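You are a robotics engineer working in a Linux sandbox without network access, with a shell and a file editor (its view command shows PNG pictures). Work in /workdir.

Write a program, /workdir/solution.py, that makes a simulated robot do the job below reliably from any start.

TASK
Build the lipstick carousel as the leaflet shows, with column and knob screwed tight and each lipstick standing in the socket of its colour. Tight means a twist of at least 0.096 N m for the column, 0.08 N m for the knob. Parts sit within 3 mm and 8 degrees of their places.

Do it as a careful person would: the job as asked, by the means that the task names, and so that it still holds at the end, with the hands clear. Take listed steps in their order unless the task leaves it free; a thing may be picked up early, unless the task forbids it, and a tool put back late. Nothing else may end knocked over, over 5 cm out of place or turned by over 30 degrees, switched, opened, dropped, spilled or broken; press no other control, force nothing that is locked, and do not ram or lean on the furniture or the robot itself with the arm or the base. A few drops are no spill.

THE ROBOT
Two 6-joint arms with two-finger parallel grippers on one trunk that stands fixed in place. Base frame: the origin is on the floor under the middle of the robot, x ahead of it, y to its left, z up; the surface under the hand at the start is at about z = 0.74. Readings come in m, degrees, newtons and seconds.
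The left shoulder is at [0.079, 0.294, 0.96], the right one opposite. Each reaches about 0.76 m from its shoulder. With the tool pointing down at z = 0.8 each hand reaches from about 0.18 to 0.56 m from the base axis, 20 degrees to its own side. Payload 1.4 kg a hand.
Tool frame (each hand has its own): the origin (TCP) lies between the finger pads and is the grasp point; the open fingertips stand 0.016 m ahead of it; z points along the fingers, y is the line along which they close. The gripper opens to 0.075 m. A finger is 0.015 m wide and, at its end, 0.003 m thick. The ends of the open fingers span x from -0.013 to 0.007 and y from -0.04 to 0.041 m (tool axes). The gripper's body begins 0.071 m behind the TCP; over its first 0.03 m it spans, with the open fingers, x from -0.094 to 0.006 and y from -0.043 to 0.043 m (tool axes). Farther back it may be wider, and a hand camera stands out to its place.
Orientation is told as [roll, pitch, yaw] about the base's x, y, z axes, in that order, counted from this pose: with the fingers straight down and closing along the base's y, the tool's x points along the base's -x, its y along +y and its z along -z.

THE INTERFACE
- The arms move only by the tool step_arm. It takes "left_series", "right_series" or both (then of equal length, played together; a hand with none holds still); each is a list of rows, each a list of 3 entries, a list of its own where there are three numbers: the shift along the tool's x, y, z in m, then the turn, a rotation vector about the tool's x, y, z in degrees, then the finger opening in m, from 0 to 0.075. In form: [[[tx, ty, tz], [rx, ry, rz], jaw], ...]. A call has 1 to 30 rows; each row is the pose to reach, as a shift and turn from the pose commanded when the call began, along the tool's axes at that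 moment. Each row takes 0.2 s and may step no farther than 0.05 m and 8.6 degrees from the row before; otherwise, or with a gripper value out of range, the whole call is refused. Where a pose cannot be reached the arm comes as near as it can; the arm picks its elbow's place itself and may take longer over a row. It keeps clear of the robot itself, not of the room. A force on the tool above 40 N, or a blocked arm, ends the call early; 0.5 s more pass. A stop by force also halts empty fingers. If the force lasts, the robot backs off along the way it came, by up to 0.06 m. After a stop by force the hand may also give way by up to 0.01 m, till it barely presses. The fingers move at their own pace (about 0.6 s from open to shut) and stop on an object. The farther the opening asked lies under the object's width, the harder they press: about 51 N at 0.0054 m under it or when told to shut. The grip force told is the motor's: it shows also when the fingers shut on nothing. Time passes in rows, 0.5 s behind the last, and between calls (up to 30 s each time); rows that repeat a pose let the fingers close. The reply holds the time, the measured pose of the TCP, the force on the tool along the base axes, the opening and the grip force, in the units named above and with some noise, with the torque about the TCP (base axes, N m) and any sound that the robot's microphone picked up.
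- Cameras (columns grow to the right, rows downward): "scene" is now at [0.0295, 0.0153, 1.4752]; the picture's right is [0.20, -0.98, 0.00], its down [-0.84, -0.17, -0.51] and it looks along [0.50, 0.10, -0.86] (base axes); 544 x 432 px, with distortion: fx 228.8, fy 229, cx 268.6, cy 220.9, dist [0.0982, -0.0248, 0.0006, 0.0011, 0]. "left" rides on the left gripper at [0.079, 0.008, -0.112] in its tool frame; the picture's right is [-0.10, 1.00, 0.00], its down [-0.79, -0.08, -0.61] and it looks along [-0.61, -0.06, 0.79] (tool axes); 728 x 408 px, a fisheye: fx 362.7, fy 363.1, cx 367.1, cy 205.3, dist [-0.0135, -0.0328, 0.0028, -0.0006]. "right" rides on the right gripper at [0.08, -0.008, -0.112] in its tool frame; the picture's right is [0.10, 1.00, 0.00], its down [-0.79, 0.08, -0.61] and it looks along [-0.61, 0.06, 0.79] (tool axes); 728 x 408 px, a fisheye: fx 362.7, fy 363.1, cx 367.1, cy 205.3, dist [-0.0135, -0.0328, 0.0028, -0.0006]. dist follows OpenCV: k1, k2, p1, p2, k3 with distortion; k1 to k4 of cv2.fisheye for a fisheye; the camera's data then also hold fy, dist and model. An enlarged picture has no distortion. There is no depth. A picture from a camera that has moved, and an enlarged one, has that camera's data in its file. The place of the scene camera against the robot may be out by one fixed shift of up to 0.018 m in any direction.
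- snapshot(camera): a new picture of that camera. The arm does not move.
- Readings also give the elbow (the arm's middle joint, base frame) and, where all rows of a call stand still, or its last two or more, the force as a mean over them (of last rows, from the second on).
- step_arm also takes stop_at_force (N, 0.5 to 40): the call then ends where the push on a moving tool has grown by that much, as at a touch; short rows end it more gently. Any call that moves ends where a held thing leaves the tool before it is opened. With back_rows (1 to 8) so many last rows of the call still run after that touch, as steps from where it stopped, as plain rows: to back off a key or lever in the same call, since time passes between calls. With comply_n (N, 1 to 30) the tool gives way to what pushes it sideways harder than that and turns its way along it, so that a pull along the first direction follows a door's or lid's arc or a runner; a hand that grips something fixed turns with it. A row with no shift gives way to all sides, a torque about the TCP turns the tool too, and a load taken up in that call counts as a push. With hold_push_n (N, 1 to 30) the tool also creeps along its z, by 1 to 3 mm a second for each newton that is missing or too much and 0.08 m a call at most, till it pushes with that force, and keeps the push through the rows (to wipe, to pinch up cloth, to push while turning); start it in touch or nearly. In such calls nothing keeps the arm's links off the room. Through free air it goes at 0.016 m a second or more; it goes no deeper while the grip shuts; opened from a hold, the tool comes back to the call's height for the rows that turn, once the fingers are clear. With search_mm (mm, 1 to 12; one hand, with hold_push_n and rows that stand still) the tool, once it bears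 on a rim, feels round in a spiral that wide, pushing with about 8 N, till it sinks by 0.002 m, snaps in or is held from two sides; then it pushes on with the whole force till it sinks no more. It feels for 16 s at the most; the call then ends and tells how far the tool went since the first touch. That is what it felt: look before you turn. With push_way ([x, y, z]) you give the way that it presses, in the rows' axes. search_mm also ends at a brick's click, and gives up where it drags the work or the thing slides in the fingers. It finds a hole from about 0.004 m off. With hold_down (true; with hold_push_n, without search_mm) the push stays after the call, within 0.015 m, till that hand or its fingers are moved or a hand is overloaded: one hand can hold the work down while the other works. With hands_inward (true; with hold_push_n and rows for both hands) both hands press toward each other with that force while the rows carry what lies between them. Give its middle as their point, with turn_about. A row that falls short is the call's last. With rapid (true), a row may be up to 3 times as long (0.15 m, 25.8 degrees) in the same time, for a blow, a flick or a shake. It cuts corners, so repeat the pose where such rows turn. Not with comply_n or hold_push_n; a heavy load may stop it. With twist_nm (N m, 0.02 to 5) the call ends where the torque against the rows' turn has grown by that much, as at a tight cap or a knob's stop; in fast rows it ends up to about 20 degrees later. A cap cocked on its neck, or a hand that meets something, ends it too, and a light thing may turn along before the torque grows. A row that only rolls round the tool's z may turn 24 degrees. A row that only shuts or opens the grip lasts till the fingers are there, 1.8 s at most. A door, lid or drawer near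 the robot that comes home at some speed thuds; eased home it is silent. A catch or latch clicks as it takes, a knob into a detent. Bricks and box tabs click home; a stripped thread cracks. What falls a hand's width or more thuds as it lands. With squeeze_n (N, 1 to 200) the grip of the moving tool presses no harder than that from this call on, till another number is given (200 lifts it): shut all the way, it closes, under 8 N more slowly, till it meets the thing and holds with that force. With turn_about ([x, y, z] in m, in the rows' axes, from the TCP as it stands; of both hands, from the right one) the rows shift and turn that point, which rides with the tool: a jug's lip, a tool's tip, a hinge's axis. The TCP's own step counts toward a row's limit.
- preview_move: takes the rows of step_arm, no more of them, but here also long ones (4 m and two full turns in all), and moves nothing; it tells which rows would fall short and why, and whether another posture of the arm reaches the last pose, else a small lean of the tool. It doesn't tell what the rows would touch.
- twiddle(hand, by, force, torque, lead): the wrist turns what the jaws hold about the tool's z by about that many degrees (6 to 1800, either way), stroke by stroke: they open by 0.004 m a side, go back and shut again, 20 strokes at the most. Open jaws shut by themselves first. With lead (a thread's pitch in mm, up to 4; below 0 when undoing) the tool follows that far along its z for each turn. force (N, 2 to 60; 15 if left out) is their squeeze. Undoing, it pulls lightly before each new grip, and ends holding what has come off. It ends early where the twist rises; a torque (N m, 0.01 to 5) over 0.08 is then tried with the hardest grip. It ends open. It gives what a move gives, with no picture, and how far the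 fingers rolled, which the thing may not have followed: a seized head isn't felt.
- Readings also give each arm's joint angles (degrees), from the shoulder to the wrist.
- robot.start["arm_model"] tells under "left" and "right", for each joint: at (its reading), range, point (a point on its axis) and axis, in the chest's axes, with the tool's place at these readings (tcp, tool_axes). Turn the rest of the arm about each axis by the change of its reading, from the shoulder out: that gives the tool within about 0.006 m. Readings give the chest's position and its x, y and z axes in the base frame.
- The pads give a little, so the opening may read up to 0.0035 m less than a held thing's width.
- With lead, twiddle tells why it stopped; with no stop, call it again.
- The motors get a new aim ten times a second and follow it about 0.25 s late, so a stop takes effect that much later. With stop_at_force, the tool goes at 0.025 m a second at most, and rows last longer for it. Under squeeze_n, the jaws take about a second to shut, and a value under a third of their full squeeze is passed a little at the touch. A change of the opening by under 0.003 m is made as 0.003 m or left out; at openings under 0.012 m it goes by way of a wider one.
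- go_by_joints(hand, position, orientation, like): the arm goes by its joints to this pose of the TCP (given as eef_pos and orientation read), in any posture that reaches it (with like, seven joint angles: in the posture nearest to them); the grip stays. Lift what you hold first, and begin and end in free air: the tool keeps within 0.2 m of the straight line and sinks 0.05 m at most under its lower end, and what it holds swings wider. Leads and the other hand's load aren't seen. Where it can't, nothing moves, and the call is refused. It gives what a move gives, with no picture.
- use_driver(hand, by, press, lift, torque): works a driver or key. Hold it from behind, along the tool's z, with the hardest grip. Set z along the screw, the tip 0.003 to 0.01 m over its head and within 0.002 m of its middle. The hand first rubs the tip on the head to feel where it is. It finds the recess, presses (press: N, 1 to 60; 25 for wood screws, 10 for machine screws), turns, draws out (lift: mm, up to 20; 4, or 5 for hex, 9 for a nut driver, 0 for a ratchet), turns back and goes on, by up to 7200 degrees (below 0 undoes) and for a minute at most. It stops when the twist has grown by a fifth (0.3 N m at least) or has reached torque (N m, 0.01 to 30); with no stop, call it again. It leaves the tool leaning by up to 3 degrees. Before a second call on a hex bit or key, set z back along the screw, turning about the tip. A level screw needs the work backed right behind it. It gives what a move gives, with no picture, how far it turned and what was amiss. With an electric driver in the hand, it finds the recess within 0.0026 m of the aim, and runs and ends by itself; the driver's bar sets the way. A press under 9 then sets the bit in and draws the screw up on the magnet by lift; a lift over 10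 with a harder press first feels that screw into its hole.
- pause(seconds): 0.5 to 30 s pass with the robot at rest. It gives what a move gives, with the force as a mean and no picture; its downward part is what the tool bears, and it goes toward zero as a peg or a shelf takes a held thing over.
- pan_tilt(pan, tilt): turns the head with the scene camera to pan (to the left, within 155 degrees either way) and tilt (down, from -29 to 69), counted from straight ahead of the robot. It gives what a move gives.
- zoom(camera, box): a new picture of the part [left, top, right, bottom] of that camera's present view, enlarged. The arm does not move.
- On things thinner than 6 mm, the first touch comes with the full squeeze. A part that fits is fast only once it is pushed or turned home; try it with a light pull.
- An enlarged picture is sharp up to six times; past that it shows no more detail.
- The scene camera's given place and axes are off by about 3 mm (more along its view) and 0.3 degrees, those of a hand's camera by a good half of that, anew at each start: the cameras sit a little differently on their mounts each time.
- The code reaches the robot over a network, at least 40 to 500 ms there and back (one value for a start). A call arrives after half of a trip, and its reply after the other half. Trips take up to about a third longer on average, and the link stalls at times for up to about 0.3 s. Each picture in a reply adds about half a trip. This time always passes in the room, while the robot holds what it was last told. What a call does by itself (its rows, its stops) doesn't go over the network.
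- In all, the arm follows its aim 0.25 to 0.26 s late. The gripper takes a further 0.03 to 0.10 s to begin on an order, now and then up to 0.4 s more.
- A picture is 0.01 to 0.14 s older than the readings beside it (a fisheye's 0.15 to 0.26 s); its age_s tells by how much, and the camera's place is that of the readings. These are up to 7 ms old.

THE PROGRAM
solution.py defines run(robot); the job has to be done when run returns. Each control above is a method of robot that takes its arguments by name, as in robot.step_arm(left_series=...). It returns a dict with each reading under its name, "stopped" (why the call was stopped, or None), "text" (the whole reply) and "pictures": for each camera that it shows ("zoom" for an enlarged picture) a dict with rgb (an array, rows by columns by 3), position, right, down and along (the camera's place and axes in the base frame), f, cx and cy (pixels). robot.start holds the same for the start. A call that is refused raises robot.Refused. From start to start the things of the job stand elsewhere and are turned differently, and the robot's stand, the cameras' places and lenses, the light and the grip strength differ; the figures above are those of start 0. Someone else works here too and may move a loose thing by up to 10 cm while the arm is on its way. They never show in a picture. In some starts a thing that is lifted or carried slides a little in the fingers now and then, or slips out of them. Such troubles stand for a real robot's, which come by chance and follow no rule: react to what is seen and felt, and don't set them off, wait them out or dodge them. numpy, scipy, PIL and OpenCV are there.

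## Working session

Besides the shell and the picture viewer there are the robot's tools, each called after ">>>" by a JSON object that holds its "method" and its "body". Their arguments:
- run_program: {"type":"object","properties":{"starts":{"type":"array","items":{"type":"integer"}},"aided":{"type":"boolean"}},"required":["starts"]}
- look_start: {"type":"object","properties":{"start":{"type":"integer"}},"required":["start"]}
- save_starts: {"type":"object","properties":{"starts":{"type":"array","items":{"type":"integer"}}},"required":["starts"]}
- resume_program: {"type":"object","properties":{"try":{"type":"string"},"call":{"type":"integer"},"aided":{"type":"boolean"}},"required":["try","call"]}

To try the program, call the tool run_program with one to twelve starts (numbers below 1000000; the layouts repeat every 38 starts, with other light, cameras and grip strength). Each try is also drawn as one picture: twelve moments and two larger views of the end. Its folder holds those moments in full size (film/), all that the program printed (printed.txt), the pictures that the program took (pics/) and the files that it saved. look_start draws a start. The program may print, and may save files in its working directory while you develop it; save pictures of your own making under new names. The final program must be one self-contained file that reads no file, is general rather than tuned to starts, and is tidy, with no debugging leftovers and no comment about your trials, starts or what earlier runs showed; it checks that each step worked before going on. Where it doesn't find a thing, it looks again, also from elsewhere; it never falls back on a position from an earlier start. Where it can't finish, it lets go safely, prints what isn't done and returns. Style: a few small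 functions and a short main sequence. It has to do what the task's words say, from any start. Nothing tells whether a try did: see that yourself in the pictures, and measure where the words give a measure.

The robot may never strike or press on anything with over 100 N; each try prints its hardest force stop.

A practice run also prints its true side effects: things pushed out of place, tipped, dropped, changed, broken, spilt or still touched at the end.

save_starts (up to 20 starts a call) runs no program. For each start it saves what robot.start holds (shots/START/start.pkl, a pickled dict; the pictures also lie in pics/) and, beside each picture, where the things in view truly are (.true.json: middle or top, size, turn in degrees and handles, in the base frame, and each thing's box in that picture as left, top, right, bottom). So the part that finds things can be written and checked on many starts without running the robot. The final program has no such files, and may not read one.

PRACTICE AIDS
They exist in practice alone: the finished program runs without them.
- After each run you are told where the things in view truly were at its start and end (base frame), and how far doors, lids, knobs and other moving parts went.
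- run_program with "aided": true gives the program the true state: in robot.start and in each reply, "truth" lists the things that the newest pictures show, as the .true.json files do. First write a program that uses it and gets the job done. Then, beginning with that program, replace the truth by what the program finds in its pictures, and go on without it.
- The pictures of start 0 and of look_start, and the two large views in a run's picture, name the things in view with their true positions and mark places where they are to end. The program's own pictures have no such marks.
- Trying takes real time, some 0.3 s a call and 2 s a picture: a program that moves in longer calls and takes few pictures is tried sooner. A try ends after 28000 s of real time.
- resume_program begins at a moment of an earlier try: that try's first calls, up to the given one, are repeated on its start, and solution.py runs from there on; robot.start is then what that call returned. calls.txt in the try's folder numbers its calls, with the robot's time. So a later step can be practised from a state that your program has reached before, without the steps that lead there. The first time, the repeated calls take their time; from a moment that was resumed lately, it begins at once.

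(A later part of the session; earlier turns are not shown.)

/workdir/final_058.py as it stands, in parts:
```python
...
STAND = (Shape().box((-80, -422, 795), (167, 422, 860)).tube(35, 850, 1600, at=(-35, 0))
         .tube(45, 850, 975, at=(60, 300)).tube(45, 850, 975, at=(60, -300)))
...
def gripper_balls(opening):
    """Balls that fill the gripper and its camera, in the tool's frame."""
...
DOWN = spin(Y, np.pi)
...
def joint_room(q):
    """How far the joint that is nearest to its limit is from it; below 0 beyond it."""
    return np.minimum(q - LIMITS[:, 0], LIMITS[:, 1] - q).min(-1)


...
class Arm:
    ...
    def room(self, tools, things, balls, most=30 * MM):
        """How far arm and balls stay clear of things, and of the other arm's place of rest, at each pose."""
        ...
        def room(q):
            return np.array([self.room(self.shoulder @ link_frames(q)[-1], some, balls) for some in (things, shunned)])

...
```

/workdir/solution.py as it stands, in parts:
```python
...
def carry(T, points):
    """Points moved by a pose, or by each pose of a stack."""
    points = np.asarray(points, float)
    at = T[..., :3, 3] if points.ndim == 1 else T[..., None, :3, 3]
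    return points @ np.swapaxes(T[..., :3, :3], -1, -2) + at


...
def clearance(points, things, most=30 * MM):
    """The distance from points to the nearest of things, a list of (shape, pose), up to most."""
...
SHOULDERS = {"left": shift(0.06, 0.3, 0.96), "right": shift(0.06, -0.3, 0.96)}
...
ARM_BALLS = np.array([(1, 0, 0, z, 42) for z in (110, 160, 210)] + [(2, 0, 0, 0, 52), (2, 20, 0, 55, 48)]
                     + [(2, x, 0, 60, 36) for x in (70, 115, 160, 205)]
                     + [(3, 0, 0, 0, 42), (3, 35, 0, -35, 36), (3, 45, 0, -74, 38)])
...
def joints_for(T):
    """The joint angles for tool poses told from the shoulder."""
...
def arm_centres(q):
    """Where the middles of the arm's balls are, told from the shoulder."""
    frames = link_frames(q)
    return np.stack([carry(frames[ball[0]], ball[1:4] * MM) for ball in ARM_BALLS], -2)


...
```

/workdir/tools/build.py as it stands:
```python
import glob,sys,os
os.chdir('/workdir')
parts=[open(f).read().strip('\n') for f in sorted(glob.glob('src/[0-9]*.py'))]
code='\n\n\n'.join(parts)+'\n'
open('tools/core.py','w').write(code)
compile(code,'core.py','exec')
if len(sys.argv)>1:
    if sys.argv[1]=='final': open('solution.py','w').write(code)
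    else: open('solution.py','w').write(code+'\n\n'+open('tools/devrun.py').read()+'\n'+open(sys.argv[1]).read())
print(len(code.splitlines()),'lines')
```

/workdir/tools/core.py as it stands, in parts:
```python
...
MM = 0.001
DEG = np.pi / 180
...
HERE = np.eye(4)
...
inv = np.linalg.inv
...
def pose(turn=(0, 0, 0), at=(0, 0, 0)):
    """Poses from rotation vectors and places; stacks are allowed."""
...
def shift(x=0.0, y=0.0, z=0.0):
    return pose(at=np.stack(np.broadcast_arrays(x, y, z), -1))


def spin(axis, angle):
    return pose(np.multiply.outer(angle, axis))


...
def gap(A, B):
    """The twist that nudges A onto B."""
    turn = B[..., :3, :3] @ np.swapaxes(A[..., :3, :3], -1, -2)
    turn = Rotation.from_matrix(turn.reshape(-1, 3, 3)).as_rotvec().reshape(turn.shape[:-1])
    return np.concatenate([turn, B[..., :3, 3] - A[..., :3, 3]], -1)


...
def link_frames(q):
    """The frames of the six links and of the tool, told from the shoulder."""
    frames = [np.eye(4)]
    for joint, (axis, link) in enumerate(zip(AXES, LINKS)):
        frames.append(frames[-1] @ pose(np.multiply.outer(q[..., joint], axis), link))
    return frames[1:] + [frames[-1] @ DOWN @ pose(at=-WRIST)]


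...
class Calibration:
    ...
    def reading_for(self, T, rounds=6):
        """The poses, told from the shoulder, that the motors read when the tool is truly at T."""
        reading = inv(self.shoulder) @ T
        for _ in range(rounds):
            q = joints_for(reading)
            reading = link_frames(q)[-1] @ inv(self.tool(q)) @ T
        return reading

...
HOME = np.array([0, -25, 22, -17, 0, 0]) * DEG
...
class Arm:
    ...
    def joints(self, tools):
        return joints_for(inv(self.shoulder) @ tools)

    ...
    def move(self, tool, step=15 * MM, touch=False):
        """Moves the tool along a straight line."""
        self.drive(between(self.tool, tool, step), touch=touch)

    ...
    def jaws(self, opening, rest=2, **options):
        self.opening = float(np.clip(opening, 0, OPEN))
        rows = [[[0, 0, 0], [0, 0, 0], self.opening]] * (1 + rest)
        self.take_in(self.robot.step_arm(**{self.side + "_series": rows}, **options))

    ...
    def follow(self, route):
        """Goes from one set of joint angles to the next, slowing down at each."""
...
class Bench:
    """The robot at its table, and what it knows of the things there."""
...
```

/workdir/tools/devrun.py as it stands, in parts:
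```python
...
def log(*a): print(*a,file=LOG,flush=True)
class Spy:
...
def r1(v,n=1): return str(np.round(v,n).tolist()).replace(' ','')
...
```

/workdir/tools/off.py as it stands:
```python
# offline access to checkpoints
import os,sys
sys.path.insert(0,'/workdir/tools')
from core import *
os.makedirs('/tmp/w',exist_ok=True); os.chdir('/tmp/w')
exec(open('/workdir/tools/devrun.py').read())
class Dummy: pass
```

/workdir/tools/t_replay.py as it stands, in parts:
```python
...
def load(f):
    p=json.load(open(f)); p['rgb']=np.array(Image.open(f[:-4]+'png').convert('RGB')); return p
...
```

```bash
cd /workdir; export PYTHONPATH=$PYTHONPATH:/workdir/tools OMP_NUM_THREADS=1; cat > tools/x18.py <<'E'
def run(robot):
    robot=Spy(robot); b=Bench(robot); a=b.arms[0]
    for arm in b.arms: arm.follow([arm.q,HOME])
    q=np.array([75.4,2.1,60.1,-66.0,-19.7,68.6])*DEG; T=a.shoulder@link_frames(q)[-1]
    up=a.joints(shift(z=.1)@T); a.follow([a.q,up]); a.move(T,8*MM); a.move(T,8*MM)
    log('at',r1(gap(a.tool,T)*U),robot.last['text'][:900])
    def prev(name,G):
        tw=gap(HERE,inv(a.aim)@a.calibration.reading_for(G))
        r=robot.preview_move(left_series=[[tw[3:].tolist(),(tw[:3]/DEG).tolist(),0.031]]); log(name,r['text'][:420].replace('\n',' | '))
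    a.jaws(0.031)
    for k,n in enumerate('xyz'):
        for s in(-1,1):
            prev(f'shift {n}{s}',pose(at=s*20*MM*np.eye(3)[k])@T)
            prev(f'turn {n}{s}',T@spin(np.eye(3)[k],s*15*DEG))
    prev('in',T@shift(z=.05))
    robot.snapshot(camera='scene')
E
python tools/build.py tools/x18.py
```

```text
2456 lines
```

>>> {"method": "run_program", "body": {"starts": [192], "aided": true}}

```text
start 192: the program ran to its end; ended at 25 s after 21 calls; force stops 0; side effects: none; picture: runs/060_start192/film.png
truly, at the start (base frame, m): bearing ring middle [0.345, 0.178, 0.756], turned 113.0 degrees; lower tier middle [0.345, 0.36, 0.767], turned 58.0 degrees; divider middle [0.428, 0.218, 0.782], turned 0.0 degrees; divider middle [0.428, 0.188, 0.782], turned 0.0 degrees; divider middle [0.428, 0.158, 0.782], turned 0.0 degrees; divider middle [0.428, 0.128, 0.782], turned 0.0 degrees; upper tier middle [0.489, -0.28, 0.763], turned -44.0 degrees; lipstick middle [0.231, 0.077, 0.75], turned 93.0 degrees; lipstick middle [0.469, -0.021, 0.788], turned 167.0 degrees; lipstick middle [0.255, -0.161, 0.776], turned 131.0 degrees; lipstick middle [0.516, -0.098, 0.75], turned -90.0 degrees; lipstick middle [0.385, -0.155, 0.788], turned -32.0 degrees; column middle [0.295, -0.083, 0.764], turned 3.0 degrees; knob middle [0.335, -0.131, 0.766], turned -178.0 degrees; carousel foot middle [0.38, 0.04, 0.785], turned -90.0 degrees; carousel board middle [0.38, 0.04, 0.752], turned -90.0 degrees
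truly, at the end (base frame, m): bearing ring middle [0.345, 0.178, 0.756], turned 113.0 degrees; lower tier middle [0.345, 0.36, 0.767], turned 58.0 degrees; divider middle [0.428, 0.218, 0.782], turned 0.0 degrees; divider middle [0.428, 0.188, 0.782], turned 0.0 degrees; divider middle [0.428, 0.158, 0.782], turned 0.0 degrees; divider middle [0.428, 0.128, 0.782], turned 0.0 degrees; upper tier middle [0.489, -0.28, 0.763], turned -44.0 degrees; lipstick middle [0.231, 0.077, 0.75], turned 93.0 degrees; lipstick middle [0.469, -0.021, 0.788], turned 167.0 degrees; lipstick middle [0.255, -0.161, 0.776], turned 131.0 degrees; lipstick middle [0.516, -0.098, 0.75], turned -90.0 degrees; lipstick middle [0.385, -0.155, 0.788], turned -32.0 degrees; column middle [0.295, -0.083, 0.764], turned 3.0 degrees; knob middle [0.335, -0.131, 0.766], turned -178.0 degrees; bathroom door middle [-0.1, 0.719, 0.999], turned to 0.0 degrees (shut 0.0, open 100.0)
truly, parts that move: bathroom door turns from 0 (shut) to 100 (open) degrees: 0 at the start, 0 to 0 on the way, 0 at the end
```

```bash
cd /workdir; cp final_058.py solution.py; cat runs/060_start192/log.txt
```

```text
   SHORT 5 row 9 (row 9: the arm would meet the robot's body; short by 0.005 m and 0.0 degrees)
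   SHORT 6 row 1 (row 1: the arm would meet the robot's body; short by 0.007 m and 0.0 degrees)
at [0.1,0.2,0.2,-0.8,-0.3,-36.5] clock: 19.4
left_eef_pos: [0.2018, 0.4654, 0.8542]
left_orientation: [-11.2, 17.0, 141.4]
left_force: [-0.2, 0.1, 0.7]
left_torque: [-0.02, -0.02, -0.02]
left_gripper_width: 0.075
left_finger_force: 0.1
left_joint angles: [-75.3, -5.1, 0.0, 145.9, 35.5, 70.1, 68.4]
left_elbow: [0.059, 0.2969, 1.223]
left hand out of reach, approached as far as the arm can: row 1 (row 1: the arm would meet the robot's body; short by 0.007 m and 0.0 degrees)
right_eef_pos: [0.2502, -0.3002, 1.0313]
right_orientation: [0.0, -19.9, -0.1]
right_force: [1.0, 0.8, 1.0]
right_torque: [-0.03, 0.01, -0.01]
right_gripper_width: 0.075
right_finger_force: 0.0
right_joint angles: [0.0, -25.0, 0.0, 112.0, 73.1, 90.0, 0.1]
right_elbow: [-0.0319, -0.2999, 1.199]
left joints allow a turn about the tool's z of: [200.0, 0.0]
chest position: [0.0, -0.0, 0.9599]
chest axes: [[1.0, 0.0, 0.0], [0.0, 1.0, 0.0], [0.0, 0.0, 1.0]]

shift x-1 left hand would fall short: row 1 (row 1: the arm would meet the robot's body; short by 0.005 m and 0.0 degrees; no clear posture reaches the last pose from here; it does with the tool turned by [-8.0, -12.0, -3.0] degrees about the base axes)
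turn x-1 every row is in reach
shift x1 every row is in reach
turn x1 left hand would fall short: row 1 (row 1: the arm would meet the robot's body; short by 0.014 m and 6.0 degrees; no clear posture reaches the last pose from here; it does with the tool turned by [-13.0, -2.0, -8.0] degrees about the base axes)
shift y-1 left hand would fall short: row 1 (row 1: the arm would meet the robot's body; short by 0.015 m and 0.0 degrees; no clear posture reaches the last pose from here; it does with the tool turned by [-11.0, 9.0, -4.0] degrees about the base axes)
turn y-1 every row is in reach
shift y1 every row is in reach
turn y1 every row is in reach
shift z-1 left hand would fall short: row 1 (row 1: the arm would meet the robot's body; short by 0.018 m and 0.0 degrees; no clear posture reaches the last pose from here; it does with the tool turned by [-8.0, -12.0, -3.0] degrees about the base axes)
turn z-1 every row is in reach
shift z1 every row is in reach
turn z1 every row is in reach
in left hand would fall short: row 1 (row 1: the arm would meet the robot's body; short by 0.03 m and 0.0 degrees; another posture of the arm reaches the last pose)
```

View /workdir/runs/059_start192/pics/628_left.png

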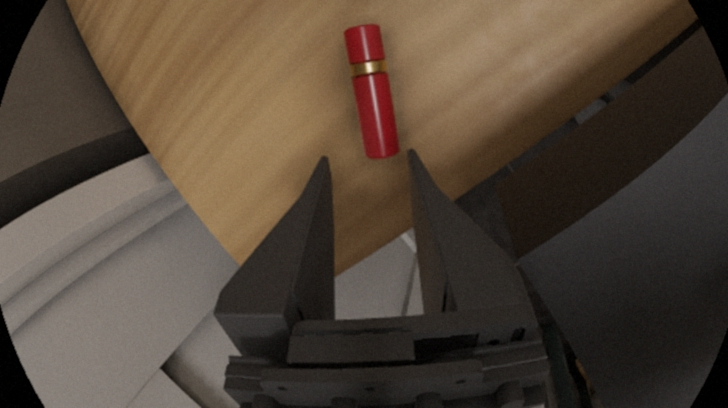

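```bash
cd /workdir; export PYTHONPATH=$PYTHONPATH:/workdir/tools OMP_NUM_THREADS=1; grep -n "def room_for" -A16 src/20_shapes.py; grep -n "def clearance" -A22 src/20_shapes.py; grep -n "class Shape" -A45 src/20_shapes.py; grep -n STAND src/*.py | grep -v STANDING; cat > tools/x19.py <<'E'
def run(robot):
    robot=Spy(robot); b=Bench(robot); out=[]; rng=np.random.default_rng(1); st=[(STAND,HERE)]
    for arm in b.arms: arm.follow([arm.q,HOME])
    for a,side,opening in((b.arms[0],1,.031),(b.arms[1],-1,.060)):
        a.jaws(opening,rest=4); n=40000
        P=np.column_stack([rng.uniform(.17,.30,n),side*rng.uniform(-.05,.52,n),rng.uniform(.745,.83,n)])
        T=pose(at=P)@spin(Z,rng.uniform(0,360,n)*DEG)@DOWN@spin(Y,rng.uniform(-45,45,n)*DEG)@spin(X,rng.uniform(-25,25,n)*DEG)
        T=T[(joint_room(a.joints(T))>6*DEG)&(joint_room(a.joints(shift(z=.12)@T))>3*DEG)]
        r=a.room(T,st,gripper_balls(opening),60*MM); T=T[(r>1*MM)&(r<36*MM)&(a.room(shift(z=.12)@T,st,gripper_balls(opening),60*MM)>36*MM)][:110]
        for G in T:
            qs=[HOME+(a.joints(shift(z=.12)@G)-HOME)*s for s in(.33,.66,1)]
            way=np.array([*(a.shoulder@link_frames(np.array(qs))[-1]),G])
            rows=[[t[3:].tolist(),(t[:3]/DEG).tolist(),opening] for t in gap(HERE,inv(a.aim)@inv(a.shoulder)@way)]
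            try: t=robot.preview_move(**{a.side+'_series':rows})['text']
            except robot.Refused as e: t='refused '+str(e)
            out.append((a.side,opening,G,t))
    pickle.dump(out,open('probe.pkl','wb'))
E
python tools/build.py tools/x19.py
```

```text
158:def room_for(balls, poses, things, most=30 * MM):
159-    """For each pose of a set of balls, how far the set stays clear of things."""
160-    return (clearance(carry(poses, balls[:, :3]), things, most + balls[:, 3]) - balls[:, 3]).min(-1)
161-
162-
163-RAY = np.r_[1.5, 2.3, 3.2, 4.5, 6, 8, np.arange(10, 40, 2.5), np.geomspace(40, 400, 45)] * MM
164-
165-
166-def in_sight(eye, points, things):
167-    """Which of the points the eye can see past things."""
168-    if not len(points):
169-        return np.zeros(0, bool)
170-    steps = np.minimum(RAY, norm(eye - points, axis=1)[:, None])
171-    rays = points[:, None] + steps[..., None] * unit(eye - points)[:, None]
172-    width = np.maximum(steps - 40 * MM, 0) / 100
173-    return (clearance(rays, nearby(rays[:, [0, -1]].reshape(-1, 3), things, 0), width + 1 * MM) >= width).all(1)
145:def clearance(points, things, most=30 * MM):
146-    """The distance from points to the nearest of things, a list of (shape, pose), up to most."""
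147-    flat = points.reshape(-1, 3).astype(np.float32)
148-    best = np.broadcast_to(most, points.shape[:-1]).astype(np.float32).reshape(-1)
149-    columns = np.ascontiguousarray(flat.T)
150-    for shape, T in things:
151-        low, high = np.float32(bounds(shape, T))[..., None]
152-        near = np.flatnonzero(((columns + best > low) & (columns - best < high)).all(0))
153-        if len(near):
154-            best[near] = np.minimum(best[near], shape.distance((flat[near] - T[:3, 3]) @ T[:3, :3]))
155-    return best.reshape(points.shape[:-1])
156-
157-
158-def room_for(balls, poses, things, most=30 * MM):
159-    """For each pose of a set of balls, how far the set stays clear of things."""
160-    return (clearance(carry(poses, balls[:, :3]), things, most + balls[:, 3]) - balls[:, 3]).min(-1)
161-
162-
163-RAY = np.r_[1.5, 2.3, 3.2, 4.5, 6, 8, np.arange(10, 40, 2.5), np.geomspace(40, 400, 45)] * MM
164-
165-
166-def in_sight(eye, points, things):
167-    """Which of the points the eye can see past things."""
3:class Shape:
4-    """A rigid thing: solids for clearance and hiding, and the edges by which pictures show it.
5-
6-    The methods that build it take millimetres. Each edge names the colour on its inner side.
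7-    """
8-
9-    def __init__(self):
10-        self.tubes, self.boxes, self.balls = np.zeros((0, 6)), np.zeros((0, 6)), np.zeros((0, 4))
11-        self.rims, self.domes, self.flanks, self.bands, self.lines = [], [], [], [], []
12-        self.low, self.high = np.zeros(3), np.zeros(3)
13-
14-    def reach_to(self, low, high):
15-        self.low, self.high = np.minimum(self.low, low), np.maximum(self.high, high)
16-        return self
17-
18-    def tube(self, outer, low, high, inner=None, at=(0, 0)):
19-        inner = -outer if inner is None else inner
20-        row = [*at, (outer + inner) / 2, (outer - inner) / 2, (high + low) / 2, (high - low) / 2]
21-        self.tubes = np.vstack([self.tubes, np.array(row) * MM])
22-        return self.reach_to(np.r_[np.subtract(at, outer), low] * MM, np.r_[np.add(at, outer), high] * MM)
23-
24-    def box(self, low, high):
25-        low, high = np.minimum(low, high) * MM, np.maximum(low, high) * MM
26-        self.boxes = np.vstack([self.boxes, np.r_[high + low, high - low] / 2])
27-        return self.reach_to(low, high)
28-
29-    def of_balls(self, balls):
30-        """Rows of x, y, z and radius, in metres."""
31-        self.balls = balls
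32-        self.low, self.high = (balls[:, :3] - balls[:, 3:]).min(0), (balls[:, :3] + balls[:, 3:]).max(0)
33-        return self
34-
35-    def rim(self, radius, height, colour, at=(0, 0), outline=False):
36-        """A level circle. With a radius below 0 it rims a hole; outline keeps only the far side
37-        (1) or the near side (-1)."""
38-        self.rims.append((np.r_[at, height] * MM, radius * MM, colour, outline))
39-        return self
40-
41-    def dome(self, radius, low, high, colour):
42-        """The outline of the upper half of an ellipsoid."""
43-        self.domes.append((low * MM * Z, np.array([radius, radius, high - low]) * MM, colour))
44-        return self
45-
46-    def flank(self, start, end, radius, colour, side=None):
47-        """The two sides of a round bar as the eye sees them, or only the one toward side."""
48-        self.flanks.append((np.array(start) * MM, np.array(end) * MM, radius * MM, colour, side))
src/25_parts.py:34:STAND = (Shape().box((-80, -422, 795), (167, 422, 860)).tube(35, 850, 1600, at=(-35, 0))
src/60_bench.py:30:        return [(BOARD, HERE), (ROOM, HERE), (STAND, self.base), self.leaflet, *parts]
2456 lines
```

>>> {"method": "run_program", "body": {"starts": [192], "aided": true}}

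```text
start 192: the program ran to its end; ended at 61 s after 224 calls; force stops 0; side effects: none; picture: runs/061_start192/film.png
truly, at the start (base frame, m): bearing ring middle [0.345, 0.178, 0.756], turned 113.0 degrees; lower tier middle [0.345, 0.36, 0.767], turned 58.0 degrees; divider middle [0.428, 0.218, 0.782], turned 0.0 degrees; divider middle [0.428, 0.188, 0.782], turned 0.0 degrees; divider middle [0.428, 0.158, 0.782], turned 0.0 degrees; divider middle [0.428, 0.128, 0.782], turned 0.0 degrees; upper tier middle [0.489, -0.28, 0.763], turned -44.0 degrees; lipstick middle [0.231, 0.077, 0.75], turned 93.0 degrees; lipstick middle [0.469, -0.021, 0.788], turned 167.0 degrees; lipstick middle [0.255, -0.161, 0.776], turned 131.0 degrees; lipstick middle [0.516, -0.098, 0.75], turned -90.0 degrees; lipstick middle [0.385, -0.155, 0.788], turned -32.0 degrees; column middle [0.295, -0.083, 0.764], turned 3.0 degrees; knob middle [0.335, -0.131, 0.766], turned -178.0 degrees; carousel foot middle [0.38, 0.04, 0.785], turned -90.0 degrees; carousel board middle [0.38, 0.04, 0.752], turned -90.0 degrees
truly, at the end (base frame, m): bearing ring middle [0.345, 0.178, 0.756], turned 113.0 degrees; lower tier middle [0.345, 0.36, 0.767], turned 58.0 degrees; divider middle [0.428, 0.218, 0.782], turned 0.0 degrees; divider middle [0.428, 0.188, 0.782], turned 0.0 degrees; divider middle [0.428, 0.158, 0.782], turned 0.0 degrees; divider middle [0.428, 0.128, 0.782], turned 0.0 degrees; upper tier middle [0.489, -0.28, 0.763], turned -44.0 degrees; lipstick middle [0.231, 0.077, 0.75], turned 93.0 degrees; lipstick middle [0.469, -0.021, 0.788], turned 167.0 degrees; lipstick middle [0.255, -0.161, 0.776], turned 131.0 degrees; lipstick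 middle [0.516, -0.098, 0.75], turned -90.0 degrees; lipstick middle [0.385, -0.155, 0.788], turned -32.0 degrees; column middle [0.295, -0.083, 0.764], turned 3.0 degrees; knob middle [0.335, -0.131, 0.766], turned -178.0 degrees; carousel foot middle [0.38, 0.04, 0.785], turned -90.0 degrees; carousel board middle [0.38, 0.04, 0.752], turned -90.0 degrees
```

```bash
cd /workdir; cp final_058.py solution.py; export PYTHONPATH=$PYTHONPATH:/workdir/tools OMP_NUM_THREADS=1; cat > tools/t_probe.py <<'E'
from off import *
import re
out=pickle.load(open('/workdir/runs/061_start192/probe.pkl','rb')); st=[(STAND,HERE)]; L=[]
for side,o,G,t in out:
    B=gripper_balls(o); c=carry(G,B[:,:3]); d=clearance(c,st,0.1)-B[:,3]; k=d.argmin()
    C=carry(SHOULDERS[side],arm_centres(joints_for(inv(SHOULDERS[side])@G))); links=(clearance(C,st,.2)-ARM_BALLS[:,4]*MM).min()
    m=re.findall(r"row (\d): ([^;]*); short by ([\d.]+)",t)
    L.append((d[k]/MM,side[0],r1(B[k,:3]/MM,0),r1(c[k]/MM,0),round(links/MM),[(a,b[-10:],c) for a,b,c in m] if 'every row' not in t else 'ok'))
for l in sorted(L):
    if l[-1]!='ok' or l[0]<20: print(round(float(l[0]),1),*l[1:])
print(len(L))
E
python tools/t_probe.py | cut -c1-130
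```

```text
1.2 l [3.0,-19.0,-4.0] [171.0,195.0,798.0] 52 [('4', "bot's body", '0.034')]
1.3 l [-6.0,-28.0,-54.0] [180.0,40.0,858.0] 47 ok
1.3 l [87.0,0.0,-123.0] [181.0,403.0,882.0] 51 ok
1.6 r [87.0,0.0,-123.0] [189.0,-343.0,875.0] 47 ok
1.7 l [-51.0,29.0,-66.0] [174.0,435.0,830.0] 45 [('4', "bot's body", '0.058')]
1.9 r [4.0,-32.0,3.0] [171.0,-38.0,793.0] 41 [('4', "bot's body", '0.075')]
2.0 l [-69.0,-28.0,-54.0] [168.0,-19.0,874.0] 46 ok
2.1 r [-81.0,-46.0,-81.0] [184.0,-272.0,818.0] 46 ok
2.2 r [-81.0,46.0,-81.0] [184.0,-174.0,804.0] 40 ok
2.6 r [-6.0,-46.0,-81.0] [185.0,-395.0,857.0] 43 ok
3.0 l [-81.0,-32.0,-81.0] [185.0,101.0,856.0] 52 ok
3.0 l [87.0,0.0,-123.0] [195.0,45.0,852.0] 46 ok
3.7 r [87.0,0.0,-123.0] [196.0,-117.0,862.0] 46 ok
3.9 r [-81.0,46.0,-81.0] [186.0,-68.0,853.0] 41 ok
4.9 r [87.0,0.0,-123.0] [197.0,-310.0,859.0] 49 ok
5.0 l [-81.0,-32.0,-81.0] [187.0,100.0,848.0] 48 ok
5.3 r [-6.0,-46.0,-81.0] [187.0,-390.0,833.0] 47 ok
5.4 l [87.0,0.0,-123.0] [131.0,325.0,925.0] 51 ok
5.9 l [-7.0,-29.0,-66.0] [186.0,52.0,860.0] 43 ok
6.0 l [87.0,0.0,-123.0] [182.0,210.0,887.0] 47 ok
6.3 l [-40.0,-23.0,-31.0] [179.0,-27.0,868.0] 47 ok
6.3 r [-6.0,42.0,-54.0] [182.0,-22.0,871.0] 50 ok
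6.4 r [-6.0,46.0,-81.0] [162.0,-439.0,872.0] 53 ok
6.5 r [4.0,-32.0,3.0] [171.0,-430.0,794.0] 52 [('4', "bot's body", '0.053')]
7.1 r [87.0,0.0,-123.0] [199.0,-423.0,866.0] 43 ok
7.2 r [87.0,0.0,-123.0] [166.0,-400.0,892.0] 52 ok
7.6 r [5.0,-31.0,14.0] [176.0,-22.0,794.0] 44 ok
7.6 l [87.0,0.0,-123.0] [133.0,273.0,913.0] 51 [('4', "bot's body", '0.065')]
8.3 l [87.0,0.0,-123.0] [155.0,71.0,893.0] 41 ok
8.3 r [87.0,0.0,-123.0] [137.0,-5.0,893.0] 44 ok
8.5 l [87.0,0.0,-123.0] [200.0,41.0,865.0] 49 ok
8.7 l [87.0,0.0,-123.0] [175.0,347.0,893.0] 52 ok
8.8 l [-6.0,32.0,-81.0] [187.0,165.0,873.0] 52 ok
8.8 l [-25.0,-32.0,-81.0] [169.0,440.0,875.0] 53 ok
8.8 r [-6.0,46.0,-81.0] [191.0,-405.0,817.0] 47 ok
8.9 l [87.0,0.0,-123.0] [201.0,105.0,850.0] 48 ok
9.1 r [5.0,-31.0,14.0] [178.0,-154.0,805.0] 47 ok
9.7 r [5.0,31.0,14.0] [178.0,-48.0,801.0] 44 ok
9.7 r [-6.0,-46.0,-81.0] [176.0,-445.0,852.0] 45 ok
10.2 r [87.0,0.0,-123.0] [154.0,68.0,895.0] 44 ok
10.2 r [-81.0,46.0,-81.0] [192.0,-180.0,842.0] 48 ok
10.3 r [87.0,0.0,-123.0] [147.0,-42.0,895.0] 45 ok
10.6 l [-81.0,-32.0,-81.0] [193.0,92.0,842.0] 49 ok
10.7 r [-6.0,-46.0,-81.0] [166.0,-448.0,843.0] 50 ok
10.8 l [-40.0,-23.0,-31.0] [185.0,28.0,864.0] 50 ok
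10.9 r [-6.0,-46.0,-81.0] [192.0,-156.0,867.0] 53 ok
10.9 r [-2.0,-38.0,-31.0] [165.0,-441.0,824.0] 46 [('4', "bot's body", '0.031')]
10.9 r [-81.0,43.0,-66.0] [191.0,-197.0,863.0] 52 ok
11.1 l [-81.0,-32.0,-81.0] [184.0,178.0,880.0] 50 ok
11.2 l [-6.0,-32.0,-81.0] [193.0,194.0,851.0] 53 ok
11.2 l [87.0,0.0,-123.0] [203.0,225.0,838.0] 49 ok
11.2 l [-6.0,32.0,-81.0] [192.0,243.0,869.0] 53 ok
11.2 r [-36.0,-40.0,-42.0] [184.0,-428.0,871.0] 52 ok
11.3 l [-37.0,29.0,-66.0] [190.0,430.0,854.0] 48 ok
11.3 r [87.0,0.0,-123.0] [203.0,-391.0,856.0] 53 ok
11.4 r [87.0,0.0,-123.0] [180.0,-254.0,894.0] 42 ok
11.4 r [87.0,0.0,-123.0] [193.0,-282.0,886.0] 43 ok
11.4 l [-81.0,29.0,-66.0] [183.0,432.0,876.0] 48 ok
11.5 l [87.0,0.0,-123.0] [204.0,393.0,832.0] 50 ok
11.6 l [-44.0,0.0,-165.0] [197.0,61.0,893.0] 23 ok
11.7 l [-25.0,-32.0,-81.0] [176.0,446.0,867.0] 52 ok
11.7 l [87.0,0.0,-123.0] [150.0,175.0,897.0] 53 ok
11.7 l [-69.0,-28.0,-54.0] [190.0,4.0,865.0] 46 ok
11.9 r [-15.0,40.0,-42.0] [167.0,-443.0,867.0] 53 ok
11.9 r [4.0,-32.0,3.0] [181.0,-176.0,793.0] 44 ok
12.0 l [87.0,0.0,-123.0] [204.0,293.0,800.0] 48 ok
12.2 l [87.0,0.0,-123.0] [178.0,173.0,895.0] 52 ok
12.4 l [87.0,0.0,-123.0] [192.0,-7.0,888.0] 44 ok
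12.4 r [-6.0,-42.0,-54.0] [191.0,-325.0,854.0] 50 ok
12.5 r [-10.0,32.0,9.0] [181.0,5.0,791.0] 45 ok
12.5 l [87.0,0.0,-123.0] [201.0,339.0,875.0] 52 ok
12.9 r [-7.0,43.0,-66.0] [193.0,-249.0,863.0] 51 ok
12.9 r [87.0,0.0,-123.0] [205.0,-307.0,825.0] 53 ok
13.0 r [87.0,0.0,-123.0] [183.0,-195.0,895.0] 53 ok
13.5 l [4.0,17.0,9.0] [180.0,85.0,787.0] 42 ok
13.9 r [-81.0,46.0,-81.0] [196.0,-124.0,831.0] 43 ok
14.0 r [87.0,0.0,-123.0] [172.0,19.0,899.0] 41 ok
14.2 l [87.0,0.0,-123.0] [164.0,266.0,899.0] 48 ok
14.5 l [-4.0,26.0,-42.0] [191.0,242.0,866.0] 53 ok
14.6 l [87.0,0.0,-123.0] [195.0,44.0,888.0] 51 ok
14.8 l [-6.0,-32.0,-81.0] [197.0,-10.0,844.0] 44 ok
14.8 r [87.0,0.0,-123.0] [172.0,-349.0,899.0] 48 ok
15.0 l [87.0,0.0,-123.0] [207.0,328.0,831.0] 52 ok
15.2 l [-7.0,-29.0,-66.0] [195.0,275.0,865.0] 50 ok
15.3 l [-6.0,-28.0,-54.0] [194.0,45.0,864.0] 46 ok
15.5 l [87.0,0.0,-123.0] [184.0,356.0,897.0] 42 ok
15.5 r [-81.0,46.0,-81.0] [197.0,-197.0,799.0] 44 ok
15.6 r [87.0,0.0,-123.0] [205.0,-120.0,875.0] 42 ok
15.9 r [-25.0,-46.0,-81.0] [194.0,-438.0,857.0] 51 ok
16.5 r [87.0,0.0,-123.0] [208.0,-344.0,789.0] 48 ok
16.6 r [87.0,0.0,-123.0] [180.0,-316.0,900.0] 46 ok
16.6 r [-6.0,-46.0,-81.0] [161.0,-447.0,880.0] 53 ok
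16.7 r [-6.0,-46.0,-81.0] [198.0,-198.0,868.0] 52 ok
16.7 l [87.0,0.0,-123.0] [163.0,228.0,902.0] 45 ok
17.0 r [-6.0,-46.0,-81.0] [199.0,-113.0,849.0] 46 ok
17.1 l [-6.0,-32.0,-81.0] [199.0,-16.0,862.0] 41 ok
17.3 l [-25.0,-32.0,-81.0] [181.0,451.0,855.0] 53 ok
17.3 l [-47.0,-26.0,-42.0] [190.0,437.0,841.0] 47 ok
17.5 r [-69.0,42.0,-54.0] [184.0,-96.0,884.0] 49 ok
17.7 l [-53.0,-28.0,-54.0] [191.0,-24.0,877.0] 48 ok
17.9 r [5.0,31.0,14.0] [186.0,-80.0,803.0] 47 ok
17.9 l [-6.0,-32.0,-81.0] [199.0,215.0,865.0] 50 ok
18.1 r [-81.0,-46.0,-81.0] [200.0,-360.0,838.0] 47 ok
18.2 l [87.0,0.0,-123.0] [184.0,349.0,900.0] 53 ok
18.2 l [-81.0,32.0,-81.0] [199.0,369.0,870.0] 53 ok
18.3 l [87.0,0.0,-123.0] [161.0,465.0,836.0] 46 ok
18.4 l [-6.0,32.0,-81.0] [158.0,455.0,816.0] 46 ok
18.5 r [-7.0,43.0,-66.0] [192.0,-438.0,871.0] 52 ok
18.5 l [87.0,0.0,-123.0] [193.0,268.0,895.0] 50 ok
18.7 l [-7.0,-29.0,-66.0] [179.0,444.0,881.0] 50 ok
18.7 r [5.0,-31.0,14.0] [187.0,-63.0,791.0] 43 ok
18.7 r [-6.0,46.0,-81.0] [201.0,-182.0,821.0] 41 ok
18.8 r [-7.0,43.0,-66.0] [197.0,-433.0,832.0] 43 ok
18.9 l [-6.0,32.0,-81.0] [196.0,439.0,825.0] 47 ok
19.1 r [87.0,0.0,-123.0] [211.0,-344.0,832.0] 51 ok
19.1 l [-6.0,-32.0,-81.0] [201.0,185.0,822.0] 44 ok
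19.2 l [87.0,0.0,-123.0] [166.0,187.0,904.0] 50 ok
19.2 l [-6.0,-32.0,-81.0] [196.0,440.0,839.0] 50 ok
19.3 l [87.0,0.0,-123.0] [211.0,164.0,864.0] 51 ok
19.4 l [-6.0,32.0,-81.0] [200.0,179.0,869.0] 50 ok
19.5 l [-6.0,28.0,-54.0] [198.0,68.0,865.0] 51 ok
19.7 l [87.0,0.0,-123.0] [169.0,159.0,905.0] 51 ok
220
```

```bash
cd /workdir; export PYTHONPATH=$PYTHONPATH:/workdir/tools OMP_NUM_THREADS=1; cat > tools/t_probe2.py <<'E'
from off import *
import re
st=[(STAND,HERE)]
def info(G,o):
    B=gripper_balls(o); c=carry(G,B[:,:3]); d=clearance(c,st,0.1)-B[:,3]; k=d.argmin(); return round(float(d[k]/MM),1),r1(B[k]/MM,0),r1(c[k]/MM,0)
q=np.array([75.4,2.1,60.1,-66.0,-19.7,68.6])*DEG; T=SHOULDERS['left']@link_frames(q)[-1]
print(r1(T[:3,3]/MM),info(T,.031),'| 75:',info(shift(z=.0365)@T,.075))
for k,n in enumerate('xyz'):
    for s in(-1,1): print(n,s,'shift',info(pose(at=s*20*MM*np.eye(3)[k])@T,.031),'turn',info(T@spin(np.eye(3)[k],s*15*DEG),.031))
print('in',info(T@shift(z=.05),.031),info(T@shift(z=.02),.031))
out=pickle.load(open('/workdir/runs/061_start192/probe.pkl','rb'))
for side,o,G,t in out:
    m=re.findall(r"row (\d): ([^;]*); short by ([\d.]+)",t)
    path=min((info(shift(z=h*MM)@G,o) for h in range(0,120,4)))
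    if m: print('FAIL',path,info(shift(z=float(m[0][2]))@G,o))
    elif path[0]<3: print('ok',path)
E
python tools/t_probe2.py
```

```text
[200.8,465.2,817.7] (14.0, '[-6.0,28.0,-54.0,12.0]', '[162.0,448.0,862.0]') | 75: (5.4, '[0.0,43.0,-21.0,6.0]', '[170.0,431.0,866.0]')
x -1 shift (14.0, '[-6.0,28.0,-54.0,12.0]', '[142.0,448.0,862.0]') turn (26.3, '[-4.0,26.0,-42.0,10.0]', '[174.0,458.0,858.0]')
x 1 shift (16.7, '[-7.0,29.0,-66.0,13.0]', '[176.0,448.0,872.0]') turn (-0.7, '[-6.0,32.0,-81.0,15.0]', '[143.0,429.0,872.0]')
y -1 shift (-5.8, '[-6.0,28.0,-54.0,12.0]', '[162.0,428.0,862.0]') turn (7.3, '[-6.0,28.0,-54.0,12.0]', '[173.0,440.0,865.0]')
y 1 shift (34.0, '[-6.0,28.0,-54.0,12.0]', '[162.0,468.0,862.0]') turn (22.0, '[-6.0,28.0,-54.0,12.0]', '[153.0,456.0,854.0]')
z -1 shift (9.2, '[-6.0,32.0,-81.0,15.0]', '[151.0,445.0,866.0]') turn (9.4, '[-6.0,28.0,-54.0,12.0]', '[167.0,443.0,864.0]')
z 1 shift (18.5, '[-4.0,26.0,-42.0,10.0]', '[169.0,448.0,871.0]') turn (20.0, '[-6.0,28.0,-54.0,12.0]', '[158.0,454.0,860.0]')
in (7.2, '[-6.0,32.0,-81.0,15.0]', '[168.0,444.0,839.0]') (9.1, '[-6.0,32.0,-81.0,15.0]', '[158.0,445.0,867.0]')
FAIL (-0.7, '[5.0,-17.0,14.0,1.0]', '[168.0,193.0,796.0]') (-0.7, '[5.0,-17.0,14.0,1.0]', '[168.0,193.0,814.0]')
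ok (1.3, '[87.0,0.0,-123.0,25.0]', '[181.0,403.0,882.0]')
FAIL (7.6, '[87.0,0.0,-123.0,25.0]', '[133.0,273.0,913.0]') (7.8, '[87.0,0.0,-123.0,25.0]', '[133.0,273.0,978.0]')
FAIL (1.7, '[-51.0,29.0,-66.0,13.0]', '[174.0,435.0,830.0]') (5.3, '[-69.0,28.0,-54.0,12.0]', '[166.0,437.0,868.0]')
ok (1.3, '[-6.0,-28.0,-54.0,12.0]', '[180.0,40.0,858.0]')
ok (2.0, '[-69.0,-28.0,-54.0,12.0]', '[168.0,-19.0,874.0]')
ok (2.1, '[-81.0,-46.0,-81.0,15.0]', '[184.0,-272.0,818.0]')
ok (2.2, '[-81.0,46.0,-81.0,15.0]', '[184.0,-174.0,804.0]')
FAIL (6.5, '[4.0,-32.0,3.0,2.0]', '[171.0,-430.0,794.0]') (6.5, '[4.0,-32.0,3.0,2.0]', '[171.0,-430.0,847.0]')
FAIL (-3.4, '[5.0,-31.0,14.0,1.0]', '[165.0,-31.0,798.0]') (-0.2, '[5.0,-31.0,14.0,1.0]', '[165.0,-31.0,861.0]')
ok (2.6, '[-6.0,-46.0,-81.0,15.0]', '[185.0,-395.0,857.0]')
ok (1.6, '[87.0,0.0,-123.0,25.0]', '[189.0,-343.0,875.0]')
FAIL (10.9, '[-2.0,-38.0,-31.0,8.0]', '[165.0,-441.0,824.0]') (10.9, '[-2.0,-38.0,-31.0,8.0]', '[165.0,-441.0,855.0]')
```

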